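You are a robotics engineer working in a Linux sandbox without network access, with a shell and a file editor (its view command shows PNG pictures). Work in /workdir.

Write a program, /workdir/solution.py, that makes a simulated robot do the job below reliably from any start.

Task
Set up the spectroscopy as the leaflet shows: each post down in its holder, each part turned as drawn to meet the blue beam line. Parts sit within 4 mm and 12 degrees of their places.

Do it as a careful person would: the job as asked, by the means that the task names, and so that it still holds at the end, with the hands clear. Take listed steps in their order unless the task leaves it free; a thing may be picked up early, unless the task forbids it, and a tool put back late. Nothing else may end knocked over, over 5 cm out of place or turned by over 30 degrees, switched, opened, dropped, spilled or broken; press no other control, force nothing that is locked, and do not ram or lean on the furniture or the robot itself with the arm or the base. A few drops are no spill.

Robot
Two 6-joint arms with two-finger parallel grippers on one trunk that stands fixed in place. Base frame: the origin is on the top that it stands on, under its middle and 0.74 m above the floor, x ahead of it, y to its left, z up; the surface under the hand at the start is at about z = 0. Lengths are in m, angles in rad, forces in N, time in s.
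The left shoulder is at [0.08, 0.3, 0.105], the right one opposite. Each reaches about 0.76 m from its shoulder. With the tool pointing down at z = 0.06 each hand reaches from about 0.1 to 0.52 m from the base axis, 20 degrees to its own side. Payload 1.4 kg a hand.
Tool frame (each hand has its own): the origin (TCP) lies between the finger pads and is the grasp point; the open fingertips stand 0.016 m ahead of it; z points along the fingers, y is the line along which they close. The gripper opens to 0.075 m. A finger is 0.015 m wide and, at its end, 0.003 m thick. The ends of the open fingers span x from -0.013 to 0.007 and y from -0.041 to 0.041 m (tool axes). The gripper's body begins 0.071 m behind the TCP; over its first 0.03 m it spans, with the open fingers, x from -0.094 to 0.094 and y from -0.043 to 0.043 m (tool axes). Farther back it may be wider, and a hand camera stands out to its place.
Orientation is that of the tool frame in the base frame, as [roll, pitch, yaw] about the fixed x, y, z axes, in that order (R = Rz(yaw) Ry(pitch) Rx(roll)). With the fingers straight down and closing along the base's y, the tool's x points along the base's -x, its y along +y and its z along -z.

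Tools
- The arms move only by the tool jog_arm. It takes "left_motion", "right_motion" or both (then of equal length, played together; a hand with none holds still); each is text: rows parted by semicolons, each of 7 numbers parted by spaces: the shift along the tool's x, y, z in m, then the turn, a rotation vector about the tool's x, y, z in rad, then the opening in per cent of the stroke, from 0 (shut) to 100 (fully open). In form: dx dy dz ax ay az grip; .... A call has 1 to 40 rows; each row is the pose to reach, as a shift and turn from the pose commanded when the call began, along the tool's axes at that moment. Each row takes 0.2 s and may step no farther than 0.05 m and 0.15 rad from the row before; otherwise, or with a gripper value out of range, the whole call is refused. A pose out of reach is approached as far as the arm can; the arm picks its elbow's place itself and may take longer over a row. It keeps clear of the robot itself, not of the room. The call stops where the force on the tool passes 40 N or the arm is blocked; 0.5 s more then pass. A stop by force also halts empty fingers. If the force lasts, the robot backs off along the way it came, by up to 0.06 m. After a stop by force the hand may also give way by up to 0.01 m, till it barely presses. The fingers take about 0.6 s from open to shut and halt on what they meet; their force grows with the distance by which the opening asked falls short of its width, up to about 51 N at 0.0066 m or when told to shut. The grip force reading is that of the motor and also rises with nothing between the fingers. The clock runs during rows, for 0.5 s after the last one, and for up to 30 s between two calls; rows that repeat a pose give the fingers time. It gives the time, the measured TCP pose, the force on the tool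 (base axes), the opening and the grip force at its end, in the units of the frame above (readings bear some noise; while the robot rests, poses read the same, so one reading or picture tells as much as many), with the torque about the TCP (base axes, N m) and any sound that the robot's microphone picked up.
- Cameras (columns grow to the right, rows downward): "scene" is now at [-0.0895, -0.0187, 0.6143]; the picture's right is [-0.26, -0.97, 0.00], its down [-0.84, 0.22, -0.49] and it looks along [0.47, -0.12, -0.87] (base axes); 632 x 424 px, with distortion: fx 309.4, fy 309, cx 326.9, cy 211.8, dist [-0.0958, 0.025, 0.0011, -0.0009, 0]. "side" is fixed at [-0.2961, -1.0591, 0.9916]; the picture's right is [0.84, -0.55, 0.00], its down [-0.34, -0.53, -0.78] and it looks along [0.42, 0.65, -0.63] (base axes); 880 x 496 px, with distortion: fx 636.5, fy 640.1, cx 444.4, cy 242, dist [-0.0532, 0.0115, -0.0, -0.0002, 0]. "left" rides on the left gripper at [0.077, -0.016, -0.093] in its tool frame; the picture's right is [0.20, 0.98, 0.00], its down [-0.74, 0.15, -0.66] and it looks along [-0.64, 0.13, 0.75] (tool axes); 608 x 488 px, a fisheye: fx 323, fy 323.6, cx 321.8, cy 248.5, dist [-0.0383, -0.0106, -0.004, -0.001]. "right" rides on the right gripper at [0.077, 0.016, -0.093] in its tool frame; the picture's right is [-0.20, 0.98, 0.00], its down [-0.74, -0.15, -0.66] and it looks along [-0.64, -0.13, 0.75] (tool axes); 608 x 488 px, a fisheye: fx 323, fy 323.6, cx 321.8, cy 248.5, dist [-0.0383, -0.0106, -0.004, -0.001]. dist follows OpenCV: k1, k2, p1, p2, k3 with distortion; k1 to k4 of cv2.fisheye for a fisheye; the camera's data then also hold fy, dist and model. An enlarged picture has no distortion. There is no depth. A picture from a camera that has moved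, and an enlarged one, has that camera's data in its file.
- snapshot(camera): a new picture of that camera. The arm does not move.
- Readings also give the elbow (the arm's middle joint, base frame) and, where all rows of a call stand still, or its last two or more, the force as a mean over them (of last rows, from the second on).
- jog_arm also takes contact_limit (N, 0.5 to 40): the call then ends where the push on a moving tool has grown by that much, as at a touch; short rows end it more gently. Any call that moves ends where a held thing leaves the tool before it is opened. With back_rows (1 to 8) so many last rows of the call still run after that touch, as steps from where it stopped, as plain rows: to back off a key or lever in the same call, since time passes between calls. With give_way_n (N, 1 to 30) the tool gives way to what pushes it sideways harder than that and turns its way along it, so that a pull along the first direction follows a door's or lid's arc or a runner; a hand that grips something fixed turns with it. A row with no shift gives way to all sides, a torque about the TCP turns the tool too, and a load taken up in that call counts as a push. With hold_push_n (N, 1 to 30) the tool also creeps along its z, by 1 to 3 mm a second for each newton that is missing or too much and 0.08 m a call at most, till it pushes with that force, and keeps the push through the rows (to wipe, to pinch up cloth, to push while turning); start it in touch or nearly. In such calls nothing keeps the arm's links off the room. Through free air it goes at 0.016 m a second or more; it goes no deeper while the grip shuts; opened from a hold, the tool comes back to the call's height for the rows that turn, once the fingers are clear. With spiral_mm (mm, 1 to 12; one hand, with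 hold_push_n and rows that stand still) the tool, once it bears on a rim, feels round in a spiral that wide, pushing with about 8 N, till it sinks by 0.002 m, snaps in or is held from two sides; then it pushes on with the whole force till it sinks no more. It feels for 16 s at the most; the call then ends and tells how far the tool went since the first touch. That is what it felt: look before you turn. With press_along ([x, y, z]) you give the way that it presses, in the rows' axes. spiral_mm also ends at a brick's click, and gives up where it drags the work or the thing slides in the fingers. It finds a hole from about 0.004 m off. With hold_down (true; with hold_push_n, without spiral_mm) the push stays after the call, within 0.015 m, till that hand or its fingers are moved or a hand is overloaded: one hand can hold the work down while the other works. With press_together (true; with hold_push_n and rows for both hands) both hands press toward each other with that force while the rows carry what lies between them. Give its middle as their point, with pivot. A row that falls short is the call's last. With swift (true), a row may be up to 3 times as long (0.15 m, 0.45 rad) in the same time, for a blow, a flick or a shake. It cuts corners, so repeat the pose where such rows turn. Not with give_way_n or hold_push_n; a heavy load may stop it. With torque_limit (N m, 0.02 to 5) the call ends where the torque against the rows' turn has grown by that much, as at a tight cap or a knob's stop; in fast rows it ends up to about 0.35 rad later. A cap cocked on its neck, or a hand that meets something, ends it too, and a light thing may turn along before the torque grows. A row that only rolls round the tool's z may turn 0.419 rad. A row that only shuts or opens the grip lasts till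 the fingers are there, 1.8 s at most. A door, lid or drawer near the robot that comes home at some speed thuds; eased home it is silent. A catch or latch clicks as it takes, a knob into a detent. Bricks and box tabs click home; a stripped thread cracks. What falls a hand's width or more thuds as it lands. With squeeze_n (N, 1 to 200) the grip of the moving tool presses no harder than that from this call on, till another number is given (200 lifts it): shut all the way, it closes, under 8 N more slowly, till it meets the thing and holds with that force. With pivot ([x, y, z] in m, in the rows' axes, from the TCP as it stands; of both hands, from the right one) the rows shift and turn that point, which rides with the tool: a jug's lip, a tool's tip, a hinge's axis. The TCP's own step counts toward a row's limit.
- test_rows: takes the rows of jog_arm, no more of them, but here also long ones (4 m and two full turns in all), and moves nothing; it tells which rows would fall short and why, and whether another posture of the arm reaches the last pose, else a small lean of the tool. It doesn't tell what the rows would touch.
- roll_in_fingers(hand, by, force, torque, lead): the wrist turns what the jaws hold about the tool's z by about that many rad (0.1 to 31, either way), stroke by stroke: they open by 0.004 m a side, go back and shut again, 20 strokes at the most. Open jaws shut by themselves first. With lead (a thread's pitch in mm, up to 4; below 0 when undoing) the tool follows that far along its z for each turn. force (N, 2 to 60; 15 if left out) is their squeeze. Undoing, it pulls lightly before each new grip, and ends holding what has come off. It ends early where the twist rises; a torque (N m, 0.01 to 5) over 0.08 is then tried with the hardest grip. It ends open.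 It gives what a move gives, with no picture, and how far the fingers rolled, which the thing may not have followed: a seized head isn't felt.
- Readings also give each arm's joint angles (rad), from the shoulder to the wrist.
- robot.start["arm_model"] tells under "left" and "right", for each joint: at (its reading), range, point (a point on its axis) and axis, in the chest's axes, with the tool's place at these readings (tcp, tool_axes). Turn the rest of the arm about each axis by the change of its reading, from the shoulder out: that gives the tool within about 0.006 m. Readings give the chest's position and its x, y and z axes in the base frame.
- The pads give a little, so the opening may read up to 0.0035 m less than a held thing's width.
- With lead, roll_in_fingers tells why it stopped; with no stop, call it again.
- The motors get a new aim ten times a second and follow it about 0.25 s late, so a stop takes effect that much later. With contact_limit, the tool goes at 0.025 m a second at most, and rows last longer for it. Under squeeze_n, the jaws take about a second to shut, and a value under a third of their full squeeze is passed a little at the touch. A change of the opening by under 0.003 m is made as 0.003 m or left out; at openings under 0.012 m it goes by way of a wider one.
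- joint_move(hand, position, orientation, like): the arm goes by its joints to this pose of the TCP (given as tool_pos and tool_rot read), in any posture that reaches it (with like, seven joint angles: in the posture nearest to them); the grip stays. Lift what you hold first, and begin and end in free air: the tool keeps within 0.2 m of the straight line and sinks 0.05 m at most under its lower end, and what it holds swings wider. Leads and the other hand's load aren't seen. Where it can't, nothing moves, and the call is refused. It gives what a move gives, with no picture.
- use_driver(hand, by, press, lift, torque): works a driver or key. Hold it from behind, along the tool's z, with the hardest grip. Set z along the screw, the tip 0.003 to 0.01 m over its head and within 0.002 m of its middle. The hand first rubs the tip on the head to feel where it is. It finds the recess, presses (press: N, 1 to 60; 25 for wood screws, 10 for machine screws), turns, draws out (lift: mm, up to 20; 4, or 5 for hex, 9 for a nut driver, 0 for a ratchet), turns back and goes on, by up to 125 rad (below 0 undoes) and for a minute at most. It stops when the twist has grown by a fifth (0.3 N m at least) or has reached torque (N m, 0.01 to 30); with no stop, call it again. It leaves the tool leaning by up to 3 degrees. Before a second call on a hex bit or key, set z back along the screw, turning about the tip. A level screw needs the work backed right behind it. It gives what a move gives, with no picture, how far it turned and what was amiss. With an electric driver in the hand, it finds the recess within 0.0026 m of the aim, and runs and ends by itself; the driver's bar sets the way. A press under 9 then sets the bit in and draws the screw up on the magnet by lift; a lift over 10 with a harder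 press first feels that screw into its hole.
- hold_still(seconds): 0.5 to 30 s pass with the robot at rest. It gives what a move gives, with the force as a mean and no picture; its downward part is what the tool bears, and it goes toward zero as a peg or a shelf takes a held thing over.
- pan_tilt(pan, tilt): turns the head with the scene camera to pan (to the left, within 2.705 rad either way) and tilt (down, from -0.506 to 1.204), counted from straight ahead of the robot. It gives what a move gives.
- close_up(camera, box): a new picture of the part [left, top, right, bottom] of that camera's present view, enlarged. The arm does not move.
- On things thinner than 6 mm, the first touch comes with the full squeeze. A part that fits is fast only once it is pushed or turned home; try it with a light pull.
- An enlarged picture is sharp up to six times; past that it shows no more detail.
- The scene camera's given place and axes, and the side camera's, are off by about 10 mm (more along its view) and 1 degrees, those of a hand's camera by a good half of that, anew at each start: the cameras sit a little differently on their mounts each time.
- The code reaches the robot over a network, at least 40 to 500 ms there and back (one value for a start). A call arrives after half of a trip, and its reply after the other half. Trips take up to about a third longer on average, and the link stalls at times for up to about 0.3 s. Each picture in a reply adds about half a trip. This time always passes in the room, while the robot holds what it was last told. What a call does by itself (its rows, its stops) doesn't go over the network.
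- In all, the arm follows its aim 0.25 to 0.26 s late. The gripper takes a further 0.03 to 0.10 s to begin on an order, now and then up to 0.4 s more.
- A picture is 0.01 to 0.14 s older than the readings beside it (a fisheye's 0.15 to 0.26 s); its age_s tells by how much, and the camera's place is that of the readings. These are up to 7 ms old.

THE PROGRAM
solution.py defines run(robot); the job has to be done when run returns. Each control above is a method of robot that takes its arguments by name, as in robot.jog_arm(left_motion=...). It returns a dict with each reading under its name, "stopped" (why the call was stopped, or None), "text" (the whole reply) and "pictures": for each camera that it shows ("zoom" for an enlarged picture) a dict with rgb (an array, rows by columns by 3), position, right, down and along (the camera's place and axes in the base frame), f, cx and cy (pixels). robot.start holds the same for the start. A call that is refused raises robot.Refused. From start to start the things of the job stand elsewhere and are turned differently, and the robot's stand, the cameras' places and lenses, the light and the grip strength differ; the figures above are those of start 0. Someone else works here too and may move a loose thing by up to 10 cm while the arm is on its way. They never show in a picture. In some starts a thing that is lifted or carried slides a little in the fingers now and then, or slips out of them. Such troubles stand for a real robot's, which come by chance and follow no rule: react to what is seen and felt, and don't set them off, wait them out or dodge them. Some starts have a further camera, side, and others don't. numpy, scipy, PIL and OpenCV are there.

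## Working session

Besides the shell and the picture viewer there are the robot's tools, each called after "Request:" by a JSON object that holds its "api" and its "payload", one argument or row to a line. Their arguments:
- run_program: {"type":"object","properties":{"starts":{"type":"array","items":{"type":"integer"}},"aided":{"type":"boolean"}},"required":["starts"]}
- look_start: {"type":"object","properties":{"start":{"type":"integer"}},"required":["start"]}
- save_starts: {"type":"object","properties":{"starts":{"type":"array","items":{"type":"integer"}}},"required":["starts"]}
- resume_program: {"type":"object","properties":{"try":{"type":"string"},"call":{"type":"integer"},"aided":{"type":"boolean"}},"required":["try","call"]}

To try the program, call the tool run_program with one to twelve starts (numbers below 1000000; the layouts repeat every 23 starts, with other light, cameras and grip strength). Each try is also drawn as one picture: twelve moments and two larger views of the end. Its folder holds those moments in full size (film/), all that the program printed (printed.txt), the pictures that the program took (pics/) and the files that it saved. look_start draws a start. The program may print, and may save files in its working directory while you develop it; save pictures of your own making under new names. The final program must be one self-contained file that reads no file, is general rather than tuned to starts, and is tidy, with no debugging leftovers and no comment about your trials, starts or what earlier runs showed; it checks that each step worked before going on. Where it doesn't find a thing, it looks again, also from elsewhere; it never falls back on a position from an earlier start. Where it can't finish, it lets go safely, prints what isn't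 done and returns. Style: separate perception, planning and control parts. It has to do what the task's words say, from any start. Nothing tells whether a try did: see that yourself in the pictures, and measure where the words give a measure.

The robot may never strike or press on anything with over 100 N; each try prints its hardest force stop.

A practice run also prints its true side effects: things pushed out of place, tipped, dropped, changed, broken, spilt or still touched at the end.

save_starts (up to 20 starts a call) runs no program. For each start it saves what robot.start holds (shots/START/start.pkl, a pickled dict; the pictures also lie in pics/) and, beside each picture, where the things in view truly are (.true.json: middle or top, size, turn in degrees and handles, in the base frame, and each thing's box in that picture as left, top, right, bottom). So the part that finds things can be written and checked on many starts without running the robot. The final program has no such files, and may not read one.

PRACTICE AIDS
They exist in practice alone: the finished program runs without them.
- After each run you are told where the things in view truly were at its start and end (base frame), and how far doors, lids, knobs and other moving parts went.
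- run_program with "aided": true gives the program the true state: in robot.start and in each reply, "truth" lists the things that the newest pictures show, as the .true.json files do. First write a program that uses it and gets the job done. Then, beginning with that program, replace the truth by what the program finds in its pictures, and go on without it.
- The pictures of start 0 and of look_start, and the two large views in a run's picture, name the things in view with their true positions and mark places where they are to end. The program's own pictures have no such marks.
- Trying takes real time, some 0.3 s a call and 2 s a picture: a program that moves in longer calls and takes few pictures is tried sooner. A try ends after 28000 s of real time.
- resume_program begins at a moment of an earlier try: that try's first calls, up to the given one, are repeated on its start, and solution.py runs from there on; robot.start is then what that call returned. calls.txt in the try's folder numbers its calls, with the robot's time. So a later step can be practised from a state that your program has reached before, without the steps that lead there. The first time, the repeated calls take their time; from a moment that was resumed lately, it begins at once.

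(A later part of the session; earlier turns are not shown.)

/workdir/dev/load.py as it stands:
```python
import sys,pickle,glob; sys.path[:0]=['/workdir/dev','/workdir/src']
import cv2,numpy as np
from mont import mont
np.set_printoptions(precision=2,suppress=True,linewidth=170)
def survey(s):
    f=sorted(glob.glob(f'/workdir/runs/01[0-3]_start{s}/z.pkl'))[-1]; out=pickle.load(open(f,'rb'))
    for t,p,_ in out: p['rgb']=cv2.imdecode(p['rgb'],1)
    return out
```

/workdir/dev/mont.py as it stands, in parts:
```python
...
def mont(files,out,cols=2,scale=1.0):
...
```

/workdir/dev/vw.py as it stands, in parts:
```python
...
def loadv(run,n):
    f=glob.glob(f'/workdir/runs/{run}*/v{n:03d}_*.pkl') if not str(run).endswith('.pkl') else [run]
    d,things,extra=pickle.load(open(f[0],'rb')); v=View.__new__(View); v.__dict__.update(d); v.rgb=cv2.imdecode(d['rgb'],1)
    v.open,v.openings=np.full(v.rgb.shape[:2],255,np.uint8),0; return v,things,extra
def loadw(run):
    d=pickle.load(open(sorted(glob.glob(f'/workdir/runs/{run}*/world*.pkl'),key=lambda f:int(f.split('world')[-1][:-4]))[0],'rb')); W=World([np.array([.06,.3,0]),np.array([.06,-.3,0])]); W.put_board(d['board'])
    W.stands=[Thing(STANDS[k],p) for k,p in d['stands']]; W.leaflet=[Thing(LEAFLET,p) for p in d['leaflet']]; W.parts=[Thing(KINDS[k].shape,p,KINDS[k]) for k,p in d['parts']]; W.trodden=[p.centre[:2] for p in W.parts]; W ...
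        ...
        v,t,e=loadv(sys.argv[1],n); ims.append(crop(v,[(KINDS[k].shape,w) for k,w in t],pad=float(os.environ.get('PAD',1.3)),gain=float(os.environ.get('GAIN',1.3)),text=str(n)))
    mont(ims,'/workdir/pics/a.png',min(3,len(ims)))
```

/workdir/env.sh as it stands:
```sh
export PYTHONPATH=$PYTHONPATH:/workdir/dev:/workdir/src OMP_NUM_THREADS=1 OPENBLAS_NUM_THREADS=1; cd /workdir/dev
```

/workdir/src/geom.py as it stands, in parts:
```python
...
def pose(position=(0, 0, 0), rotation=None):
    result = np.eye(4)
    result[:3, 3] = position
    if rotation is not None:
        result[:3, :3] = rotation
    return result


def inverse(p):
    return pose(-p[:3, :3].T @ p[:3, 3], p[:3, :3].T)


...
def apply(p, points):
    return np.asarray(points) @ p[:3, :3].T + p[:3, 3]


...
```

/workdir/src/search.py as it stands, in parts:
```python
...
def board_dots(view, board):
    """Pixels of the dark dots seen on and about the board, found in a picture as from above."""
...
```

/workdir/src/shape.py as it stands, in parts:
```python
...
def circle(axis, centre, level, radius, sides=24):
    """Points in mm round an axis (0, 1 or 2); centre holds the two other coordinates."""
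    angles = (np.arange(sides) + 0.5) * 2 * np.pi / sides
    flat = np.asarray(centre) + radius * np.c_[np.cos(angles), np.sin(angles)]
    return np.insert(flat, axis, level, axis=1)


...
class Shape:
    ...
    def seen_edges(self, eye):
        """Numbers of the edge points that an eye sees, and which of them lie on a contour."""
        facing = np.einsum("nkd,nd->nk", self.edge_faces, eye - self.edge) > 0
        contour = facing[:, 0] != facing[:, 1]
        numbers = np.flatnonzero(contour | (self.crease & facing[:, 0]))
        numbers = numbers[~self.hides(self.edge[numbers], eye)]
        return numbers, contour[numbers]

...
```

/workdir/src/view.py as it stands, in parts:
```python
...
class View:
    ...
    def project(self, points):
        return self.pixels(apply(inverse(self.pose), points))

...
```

Request:
{"api": "run_program", "payload": {
  "starts": [49,51,53]
}}

```text
start 49: the program ran to its end; ended at 1190 s after 716 calls; force stops 0; side effects: none; picture: runs/019_start49/film.png
truly, at the start (base frame, m): spectroscopy breadboard middle [0.258, -0.031, 0.028], turned -6.0 degrees; cell cradle middle [0.172, 0.367, 0.036], turned -36.0 degrees; red mirror middle [0.379, 0.365, 0.022], turned 34.0 degrees; cube table middle [0.293, 0.381, 0.035], turned -61.0 degrees; red mirror middle [0.53, -0.429, 0.022], turned 168.0 degrees; green detector middle [0.29, -0.22, 0.053], turned 104.0 degrees; blue collimator middle [0.174, 0.22, 0.046], turned -40.0 degrees; gold waveplate middle [0.476, 0.109, 0.048], turned -93.0 degrees; black iris middle [0.478, -0.114, 0.051], turned -149.0 degrees; red mirror middle [0.512, -0.332, 0.022], turned 58.0 degrees; polarising cube middle [0.44, -0.455, 0.01], turned -107.0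 degrees; vapour cell middle [0.201, -0.367, 0.013], turned 31.0 degrees; heater jacket middle [0.401, -0.219, 0.016], turned -3.0 degrees; optics stand middle [0.408, -0.317, 0.013], turned -90.0 degrees; optics stand middle [0.375, 0.235, 0.013], turned -90.0 degrees; cell rest middle [0.29, -0.325, 0.007], turned -90.0 degrees
truly, at the end (base frame, m): spectroscopy breadboard middle [0.258, -0.031, 0.028], turned -6.0 degrees; cell cradle middle [0.223, 0.045, 0.061], turned -6.0 degrees; red mirror middle [0.133, 0.055, 0.074], turned 84.0 degrees; cube table middle [0.307, 0.037, 0.061], turned -97.0 degrees; red mirror middle [0.373, -0.135, 0.074], turned -140.0 degrees; green detector middle [0.3, -0.033, 0.078], turned 175.0 degrees; blue collimator middle [0.132, -0.09, 0.072], turned 84.0 degrees; gold waveplate middle [0.213, -0.098, 0.074], turned -96.0 degrees; black iris middle [0.288, -0.106, 0.076], turned -96.0 degrees; red mirror middle [0.392, 0.048, 0.074], turned -52.0 degrees; polarising cube middle [0.307, 0.037, 0.101], turned -7.0 degrees; vapour cell middle [0.223, 0.045, 0.102], turned 174.0 degrees; heater jacket middle [0.223, 0.046, 0.103], turned 174.0 degrees; optics stand middle [0.375, 0.235, 0.013], turned -90.0 degrees
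the cube table did not go in
All parts are set up.

start 51: the program ran to its end; ended at 1766 s after 1092 calls; force stops 0; side effects: none; picture: runs/019_start51/film.png
truly, at the start (base frame, m): spectroscopy breadboard middle [0.282, 0.063, 0.028], turned -171.0 degrees; cell cradle middle [0.455, 0.335, 0.04], turned -90.0 degrees; red mirror middle [0.238, 0.454, 0.022], turned -36.0 degrees; cube table middle [0.416, 0.443, 0.035], turned 9.0 degrees; red mirror middle [0.209, -0.324, 0.022], turned 164.0 degrees; green detector middle [0.348, -0.39, 0.053], turned -130.0 degrees; blue collimator middle [0.523, 0.369, 0.046], turned 77.0 degrees; gold waveplate middle [0.226, 0.282, 0.048], turned 21.0 degrees; black iris middle [0.333, -0.111, 0.051], turned -165.0 degrees; red mirror middle [0.544, -0.218, 0.022], turned 99.0 degrees; polarising cube middle [0.204, -0.145, 0.01], turned 109.0 degrees; vapour cell middle [0.255, -0.208, 0.02], turned -88.0 degrees; heater jacket middle [0.265, -0.441, 0.016], turned 68.0 degrees; optics stand middle [0.375, 0.335, 0.013], turned -90.0 degrees; optics stand middle [0.408, -0.217, 0.013], turned -90.0 degrees; cell rest middle [0.255, -0.208, 0.007], turned -88.0 degrees
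truly, at the end (base frame, m): spectroscopy breadboard middle [0.282, 0.063, 0.028], turned -171.0 degrees; cell cradle middle [0.334, -0.002, 0.061], turned -170.0 degrees; red mirror middle [0.144, 0.134, 0.074], turned 54.0 degrees; cube table middle [0.251, -0.015, 0.061], turned -82.0 degrees; red mirror middle [0.172, -0.047, 0.074], turned 142.0 degrees; green detector middle [0.241, 0.054, 0.078], turned 9.0 degrees; blue collimator middle [0.388, 0.153, 0.072], turned -81.0 degrees; gold waveplate middle [0.308, 0.14, 0.074], turned -81.0 degrees; black iris middle [0.233, 0.128, 0.076], turned -81.0 degrees; red mirror middle [0.544, -0.218, 0.022], turned 99.0 degrees; polarising cube middle [0.252, -0.015, 0.101], turned -172.0 degrees; vapour cell middle [0.335, -0.002, 0.101], turned -170.0 degrees; heater jacket middle [0.334, -0.002, 0.103], turned -169.0 degrees; optics stand middle [0.375, 0.335, 0.013], turned -90.0 degrees
the breadboard is not where it was
the breadboard is not where it was
the breadboard is not where it was
the breadboard is not where it was
the breadboard is not where it was
the breadboard is not where it was
the breadboard is not where it was
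the breadboard is not where it was
the breadboard is not where it was
the breadboard is not where it was
the breadboard is not where it was
the breadboard is not where it was
the arm would come too near the robot at the mirror
the arm would come too near the robot at the mirror
Not done: end mirror

start 53: the program ran to its end; ended at 1005 s after 580 calls; force stops 0; side effects: none; picture: runs/019_start53/film.png
truly, at the start (base frame, m): spectroscopy breadboard middle [0.33, 0.26, 0.028], turned -90.0 degrees; cell cradle middle [0.6, 0.596, 0.036], turned -63.0 degrees; red mirror middle [0.408, 0.645, 0.022], turned -94.0 degrees; cube table middle [0.138, 0.642, 0.035], turned -2.0 degrees; red mirror middle [0.293, -0.159, 0.022], turned 32.0 degrees; green detector middle [0.413, 0.055, 0.053], turned 38.0 degrees; blue collimator middle [0.396, 0.444, 0.046], turned -179.0 degrees; gold waveplate middle [0.141, 0.431, 0.048], turned 132.0 degrees; black iris middle [0.287, 0.046, 0.051], turned 103.0 degrees; red mirror middle [0.56, -0.038, 0.022], turned 21.0 degrees; polarising cube middle [0.472, 0.203, 0.01], turned 97.0 degrees; vapour cell middle [0.075, 0.154, 0.013], turned 16.0 degrees; heater jacket middle [0.402, -0.14, 0.016], turned 116.0 degrees; spectroscopy leaflet middle [0.616, 0.303, 0.133], turned -94.0 degrees; optics stand middle [0.375, 0.535, 0.013], turned -90.0 degrees; optics stand middle [0.401, -0.017, 0.013], turned -86.0 degrees
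truly, at the end (base frame, m): spectroscopy breadboard middle [0.33, 0.26, 0.028], turned -90.0 degrees; cell cradle middle [0.6, 0.596, 0.036], turned -63.0 degrees; red mirror middle [0.408, 0.645, 0.022], turned -94.0 degrees; cube table middle [0.402, 0.218, 0.061], turned 0.0 degrees; red mirror middle [0.402, 0.393, 0.074], turned 0.0 degrees; green detector middle [0.332, 0.218, 0.078], turned 90.0 degrees; blue collimator middle [0.258, 0.379, 0.072], turned 0.0 degrees; gold waveplate middle [0.258, 0.298, 0.074], turned 0.0 degrees; black iris middle [0.258, 0.222, 0.076], turned -180.0 degrees; red mirror middle [0.422, 0.135, 0.074], turned -135.0 degrees; polarising cube middle [0.402, 0.218, 0.101], turned -90.0 degrees; vapour cell middle [0.075, 0.154, 0.013], turned 16.0 degrees; heater jacket middle [0.402, -0.14, 0.016], turned 116.0 degrees
the cube did not go in
the cube did not go in
the cube did not go in
Not done: cradle, front mirror, cell, jacket
```

```bash
cd /workdir; grep -h "RSS" runs/019*/log.txt; f() { grep -v " mv \|cand\|calshot\|dots\|registered" $1 | cut -c1-170; }; f runs/019_start51/log.txt | sed -n 20,50p; echo ....;  f runs/019_start51/log.txt | grep "PLAN\|PRINT\|refused" | tail -32 | cut -c1-150
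```

```text
[1157 1190] RSS 361 CPU 62
[1718 1766] RSS 367 CPU 122
[ 964 1005] RSS 369 CPU 63
[  96  109]      cube [ 203.2 -144.6   10.2] [0. 0. 1.] 109
[  98  109] PLAN end mirror 10.8 R w50 lean 30/60 H0, R~ w40 lean 30/30 goal
[ 108  126]   update mirror 0.49 sight 0.99 [-0.4  0.3  0.2] [-0.1 -0.2  0.3] at [ 210.2 -326.4   22.1] v001_mirror
[ 110  129]   update mirror 0.48 sight 0.99 [ 0.  -0.   0.2] [-0.1  0.   0.2] at [ 210.2 -326.5   22.3] v002_mirror
[ 114  135]  closed mirror width 50.8 of 50.7 [-0.7  0.7 -0. ] [0.  0.1 0.1]
[ 118  138]   inhand 0.58 0.58 [ 0.4 -0.6 -0.8] [-0.  0. -0.] v003_held
[ 127  147]   inhand 0.46 0.46 [0.  0.1 0. ] [-0.1  0.3  0.1] v004_held
[ 127  147]   holders False [ 4 27]
[ 131  150]   inhand 0.46 0.46 [0.  0.1 0.1] [-0.2 -0.1 -0.1] v005_held
[ 131  150]   holders False [ 2 25]
[ 131  150] PRINT the breadboard is not where it was
[ 145  157] PLAN end mirror 7.3 R w50 lean 60/60 H0, R~ w40 lean 30/30 goal
[ 155  170]   inhand 0.45 0.45 [ 0.  -0.1  0.1] [ 0.1  0.2 -0. ] v006_held
[ 155  170]   holders False [18]
[ 158  173]   inhand 0.47 0.47 [-0.1  0.1  0. ] [-0.1 -0.4 -0.1] v007_held
[ 158  173]   holders False [ 2 21]
[ 158  173] PRINT the breadboard is not where it was
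[ 171  180] PLAN end mirror 7.3 R w50 lean 60/59 H0, R~ w40 lean 30/30 goal
[ 182  193]   inhand 0.45 0.45 [ 0.4  0.  -0.4] [0.1 0.6 0.2] v008_held
[ 182  193]   holders False [23]
[ 186  196]   inhand 0.47 0.47 [-0.4 -0.   0.3] [-0.1 -0.7 -0.2] v009_held
[ 186  196]   holders False [ 8 16]
[ 186  196] PRINT the breadboard is not where it was
[ 215  219]   inhand 0.56 0.56 [ 0.3  0.1 -0.4] [0.  0.4 0.1] v010_held
[ 223  229]  down to -2.5 [ 1.9 -1.2  4. ] [ 0.2 -0.7 -0.3] F [ 0.4 -2.   2. ]
[ 225  231]  down to -2.5 [ 1.9 -1.   4. ] [ 0.2 -0.6 -0.4] F [-1.7 -1.   1.3]
[ 227  233]  down to -5.5 [ 2.3 -1.   4.3] [ 0.5 -0.7 -0.7] F [ 0.8 -3.3  3.4]
[ 229  235]  down to -8.5 [ 2.5 -0.8  4.1] [ 0.5 -0.6 -0.8] F [-0.8 -2.8  5.2]
[ 233  240]   update mirror 0.48 sight 0.99 [ 2.7 -0.5  1.5] [-0.5 -0.4 -0.8] at [ 242.7 -330.5   23.5] v011_mirror
[ 234  240] PLAN end mirror 8.8 R w50 lean 29/60 H0, R~ w40 lean 30/30 goal
[ 237  244]   update mirror 0.47 sight 0.98 [ 0.8 -1.  -0.5] [0.1 0.2 0.1] at [ 243.5 -331.5   23. ] v012_mirror
....
[ 475  474] PRINT the breadboard is not where it was
[ 516  510] PLAN end mirror 8.8 R w50 lean 29/60 H0, R~ w40 lean 30/30 goal
[ 547  542] PRINT the breadboard is not where it was
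[ 591  581] PLAN end mirror 8.8 R w50 lean 29/60 H0, R~ w40 lean 30/30 goal
[ 619  610] PRINT the breadboard is not where it was
[ 661  649] PLAN end mirror 8.8 R w50 lean 29/60 H0, R~ w40 lean 30/30 goal
[ 690  678] PRINT the breadboard is not where it was
[ 734  719] PLAN end mirror 8.9 R w50 lean 29/60 H0, R~ w40 lean 30/30 goal
[ 766  748] PRINT the breadboard is not where it was
[ 811  790] PLAN end mirror 8.8 R w50 lean 29/60 H0, R~ w40 lean 30/30 goal
[ 839  822] PRINT the breadboard is not where it was
[ 881  862] PLAN cradle 3.9 L w36 lean 15/15 goal
[ 939  928] PLAN cube table 3.4 L w32 lean 15/15 goal
[ 984  977] PLAN back mirror 7.9 L w50 lean 44/45 H3, R~ w44 lean 0/0 goal
[ 991  988]    refused (row 3: the arm would meet the robot's body; short by 0.004 m and 0.0 rad; no clear postur
[ 991  988] PRINT the arm would come too near the robot at the mirror
[ 993  988] PLAN back mirror 8.2 R w50 lean 29/60 H3, R~ w40 lean 15/15 goal
[1045 1048] PLAN back mirror 2.3 R~ w40 lean 15/15 goal
[1073 1076] PLAN front mirror 10.2 L w50 lean 44/45 H6, L w40 lean 15/15 goal
[1081 1090]    refused (row 4: the arm would meet the robot's body; short by 0.015 m and 0.0 rad; no clear postur
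[1081 1090] PRINT the arm would come too near the robot at the mirror
[1085 1090] PLAN front mirror 10.8 L w50 lean 29/60 H7, L w40 lean 15/15 goal
[1205 1210] PLAN front mirror 3.3 L w40 lean 14/15 goal
[1249 1256] PLAN detector 3.4 R w36 lean 14/15 goal
[1302 1314] PLAN cube 5.9 R w20 lean 1/0 goal
[1384 1391] PLAN cell 3.8 R w25 lean 14/14 goal
[1420 1434] PLAN iris 3.8 R w10 lean 30/30 goal
[1460 1478] PLAN waveplate 3.4 L w15 lean 14/15 goal
[1500 1525] PLAN collimator 5.2 L w11 lean 29/30 goal
[1546 1577] PLAN jacket 3.4 R w35 lean 15/14 goal
[1620 1641] PLAN jacket 3.6 L w35 lean 26/29 goal
[1718 1766] PRINT Not done: end mirror
```

```bash
. /workdir/env.sh; cat > full.py <<'EOF'
"""python full.py run n..: whole saved hand views with the fitted part, holders and dots"""
from vw import *
import os
W=loadw(sys.argv[1]); ims=[]; s=float(os.environ.get('S',1))
for n in map(int,sys.argv[2:]):
    v,t,e=loadv(sys.argv[1],n); im=np.clip(255*(cv2.resize(v.rgb[...,::-1],None,fx=s,fy=s,interpolation=cv2.INTER_CUBIC)/255.)**(1/1.3),0,255).astype(np.uint8)
    for k,(sh,w) in enumerate([(KINDS[k].shape,w) for k,w in t]+[(HOLDER,h.pose) for h in W.holders]):
        nn,_=sh.seen_edges(apply(inverse(w),v.pose[:3,3]))
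        for p in v.project(apply(w,sh.edge[nn[::1 if k else 2]])): cv2.circle(im,tuple(np.clip((p+.5)*s*8-4,-1e5,1e5).round().astype(int).tolist()),6,[(0,255,0),(255,255,0)][min(k,1)],-1,cv2.LINE_AA,3)
    for p in v.project(apply(W.board,DOTS)): cv2.drawMarker(im,tuple(np.clip(p*s,-1e4,1e4).round().astype(int).tolist()),(255,0,255),0,4)
    for p in board_dots(v,W.board): cv2.circle(im,tuple((p*s).round().astype(int).tolist()),9,(0,255,255),1)
    cv2.putText(im,str(n),(4,16),0,.5,(0,255,255),1); ims.append(im)
mont(ims,'/workdir/pics/a.png',min(2,len(ims)))
EOF
python full.py 019_start51 4 9; cd ..; f() { grep -v " mv \|cand\|calshot\|dots\|registered" $1 | cut -c1-170; }; f runs/019_start53/log.txt | grep "PLAN\|PRINT\|refused" | cut -c1-150; f runs/019_start53/log.txt | grep -A22 "PLAN cube [0-9]" | head -34
```

```text
[ 125  150] PLAN end mirror 9.6 R w50 lean 44/45 H6, L w44 lean 0/0 goal
[ 179  216] PLAN end mirror 3.4 L w44 lean 0/0 goal
[ 231  266] PLAN cradle inf 
[ 231  266] PLAN cube table 3.2 L w32 lean 0/0 goal
[ 279  322] PLAN back mirror 11.1 R w50 lean 44/45 H3, L~ w50 lean 30/30 goal
[ 335  386] PLAN back mirror 4.1 L~ w50 lean 29/30 goal
[ 375  430] PLAN front mirror inf 
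[ 376  430] PLAN detector 3.3 L w36 lean 14/15 goal
[ 422  479] PLAN cube 8.5 L w20 lean 0/0 goal
[ 534  582] PRINT the cube did not go in
[ 534  582] PLAN cube 5.5 L w20 lean 0/0 goal
[ 621  652] PRINT the cube did not go in
[ 621  652] PLAN cube 5.7 L w20 lean 0/0 goal
[ 706  723] PRINT the cube did not go in
[ 733  750] PLAN cube 13.0 L w20 lean 12/15 goal
[ 775  791] PLAN iris 3.3 L w10 lean 15/15 goal
[ 815  831] PLAN waveplate 3.7 L w15 lean 15/15 goal
[ 858  880] PLAN collimator 4.3 L w34 lean 0/0 goal
[ 925  952] PLAN cradle inf 
[ 926  952] PLAN front mirror inf 
[ 944  976] PLAN cradle inf 
[ 945  976] PLAN front mirror inf 
[ 964 1005] PRINT Not done: cradle, front mirror, cell, jacket
[ 422  479] PLAN cube 8.5 L w20 lean 0/0 goal
[ 427  486]   update cube 0.53 sight 1.00 [-2.8  3.3 -1.3] [-0.1  0.2  0.1] at [471.3 207.5   7.5] v034_cube
[ 430  490]   update cube 0.57 sight 1.00 [-0.3  0.6 -0. ] [-0.1  0.4  0.1] at [470.9 208.1   7.4] v035_cube
[ 436  498]  closed cube width 19.6 of 20.0 [1.1 0.5 0.6] [-0.1 -0.2  0.3]
[ 440  501]   inhand 0.46 0.46 [ 0.6  0.6 -0.5] [0.1 0.2 0. ] v036_held
[ 445  505]   inhand 0.46 0.52 [ 3.5 -0.8 -4.3] [ 0.8  1.1 -0.2] v037_held
[ 445  505]   holders True [27 60 34 40 66]
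[ 445  505]   update cube table 0.69 sight 0.65 [-0.1  0.  -0.3] [-0.1 -0.   0.2] at [402.4 219.7  61.2] v038_cubetable
[ 449  508]   inhand 0.54 0.54 [ 0.1  0.1 -0.1] [ 0.1 -0.  -0.1] v039_held
[ 449  508]   holders True [22 51 24 65]
[ 449  508]   update cube table 0.71 sight 0.49 [0.  0.  0.4] [-0.1 -0.  -0.2] at [402.4 219.7  61.6] v040_cubetable
[ 459  518]  down to -2.5 [ 1.  -0.9  3.1] [-0.5 -0.6 -0.1] F [-0.8  0.2  1.6]
[ 463  520]   inhand 0.54 0.54 [ 0.  -0.1 -0.1] [-0.1  0.   0.1] v041_held
[ 463  520]   holders True [24 42 25 64]
[ 463  520]   update cube table 0.66 sight 0.56 [-0.1 -0.   0.1] [-0.1 -0.  -0.3] at [402.3 219.7  61.8] v042_cubetable
[ 470  528]  down to -2.5 [-0.   0.8  6. ] [-0.3 -0.9 -0.1] F [0.5 0.7 4.4]
[ 473  530]   inhand 0.56 0.56 [-0.   0.1  0.1] [-0. -0. -0.] v043_held
[ 473  530]   holders True [23 41 25 62]
[ 473  530]   update cube table 0.70 sight 0.50 [ 0.1 -0.  -0.3] [-0.1 -0.   0.1] at [402.4 219.6  61.5] v044_cubetable
[ 483  540]  down to -2.5 [ 1.4 -3.3  5.7] [-0.6 -0.8  0. ] F [ 1.7 -0.2  2.3]
[ 487  542]   inhand 0.56 0.56 [-0.1 -0.   0. ] [0. 0. 0.] v045_held
[ 487  542]   holders True [24 46 26 64]
[ 487  542]   update cube table 0.67 sight 0.51 [0.  0.1 0.1] [-0.1 -0.   0.2] at [402.4 219.8  61.6] v046_cubetable
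--
[ 534  582] PLAN cube 5.5 L w20 lean 0/0 goal
[ 538  584]   inhand 0.57 0.57 [-0.1 -0.   0.1] [-0.   0.2  0. ] v053_held
[ 538  584]   holders True [27 70 30 34 61]
[ 538  584]   update cube table 0.69 sight 0.67 [ 0.  -0.1 -0.4] [0.1 0.  0.2] at [402.5 219.6  61.2] v054_cubetable
[ 542  587]   inhand 0.57 0.57 [ 0.1 -0.  -0.1] [ 0.1 -0.1 -0.1] v055_held
[ 542  587]   holders True [24 39 30 61]
[ 542  587]   update cube table 0.72 sight 0.50 [0.  0.  0.4] [-0.  -0.  -0.3] at [402.5 219.6  61.6] v056_cubetable
[ 549  592]  down to -2.5 [ 0.6 -0.7  3.5] [-0.3 -0.7 -0.1] F [ 1.7 -0.1  3.7]
[ 553  595]   inhand 0.52 0.52 [-0.  -0.   0.1] [-0.   0.1  0. ] v057_held
[ 553  595]   holders True [25 46 25 62]
```

View /workdir/pics/a.png

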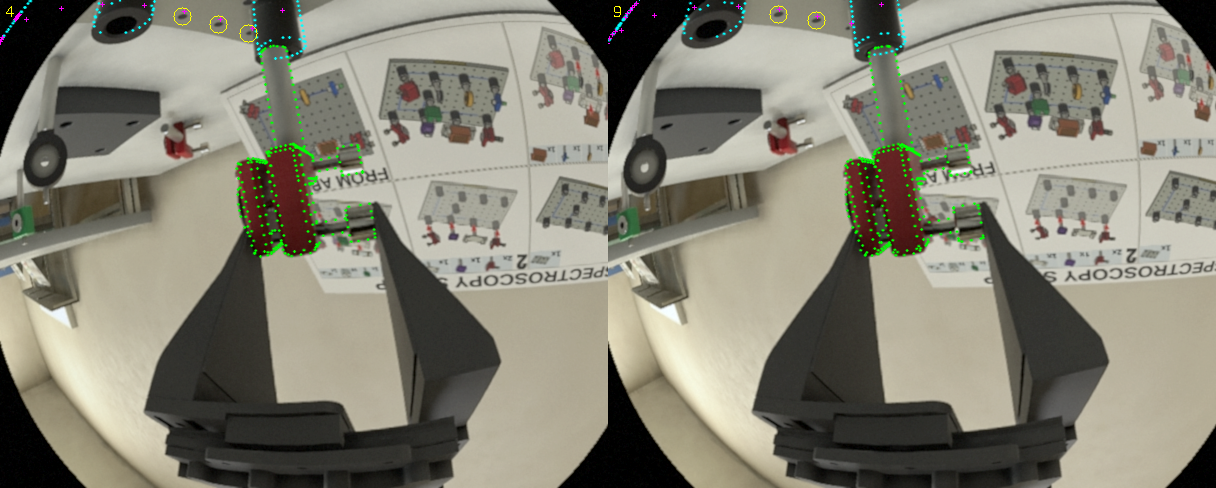

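```bash
cd /workdir; wc -l src/*.py dev/*.py; cat env.sh
```

```text
   206 src/arm.py
    76 src/body.py
    99 src/calib.py
   108 src/fit.py
    95 src/geom.py
    41 src/goals.py
   193 src/hands.py
   103 src/job.py
    71 src/kin.py
   171 src/parts.py
   198 src/plan.py
   274 src/scout.py
   102 src/search.py
   181 src/shape.py
   140 src/space.py
   172 src/view.py
   259 src/world.py
    25 dev/acc.py
    23 dev/an_body.py
    18 dev/an_body2.py
    17 dev/an_body3.py
    11 dev/an_dither.py
    42 dev/board0.py
    15 dev/cal0.py
    32 dev/cal1.py
    11 dev/cal2.py
    10 dev/cam0.py
    19 dev/collect_survey.py
     3 dev/ed.py
    25 dev/exp_body.py
    27 dev/exp_dither.py
    16 dev/exp_survey.py
    39 dev/fitdims.py
    64 dev/fitfinger.py
    39 dev/fithold.py
    13 dev/full.py
    11 dev/hv.py
    48 dev/init_parts.py
    23 dev/lag.py
     8 dev/load.py
    12 dev/mont.py
    54 dev/pm.py
    43 dev/rig.py
    37 dev/rp.py
    21 dev/st.py
    19 dev/t1.py
    39 dev/t2.py
    12 dev/t3.py
    12 dev/t4.py
     9 dev/t5.py
    48 dev/t6.py
    10 dev/t7.py
    52 dev/tracer.py
     9 dev/truth.py
    23 dev/vw.py
    18 dev/why.py
     8 dev/wrapper.py
  3454 total
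export PYTHONPATH=$PYTHONPATH:/workdir/dev:/workdir/src OMP_NUM_THREADS=1 OPENBLAS_NUM_THREADS=1; cd /workdir/dev
```

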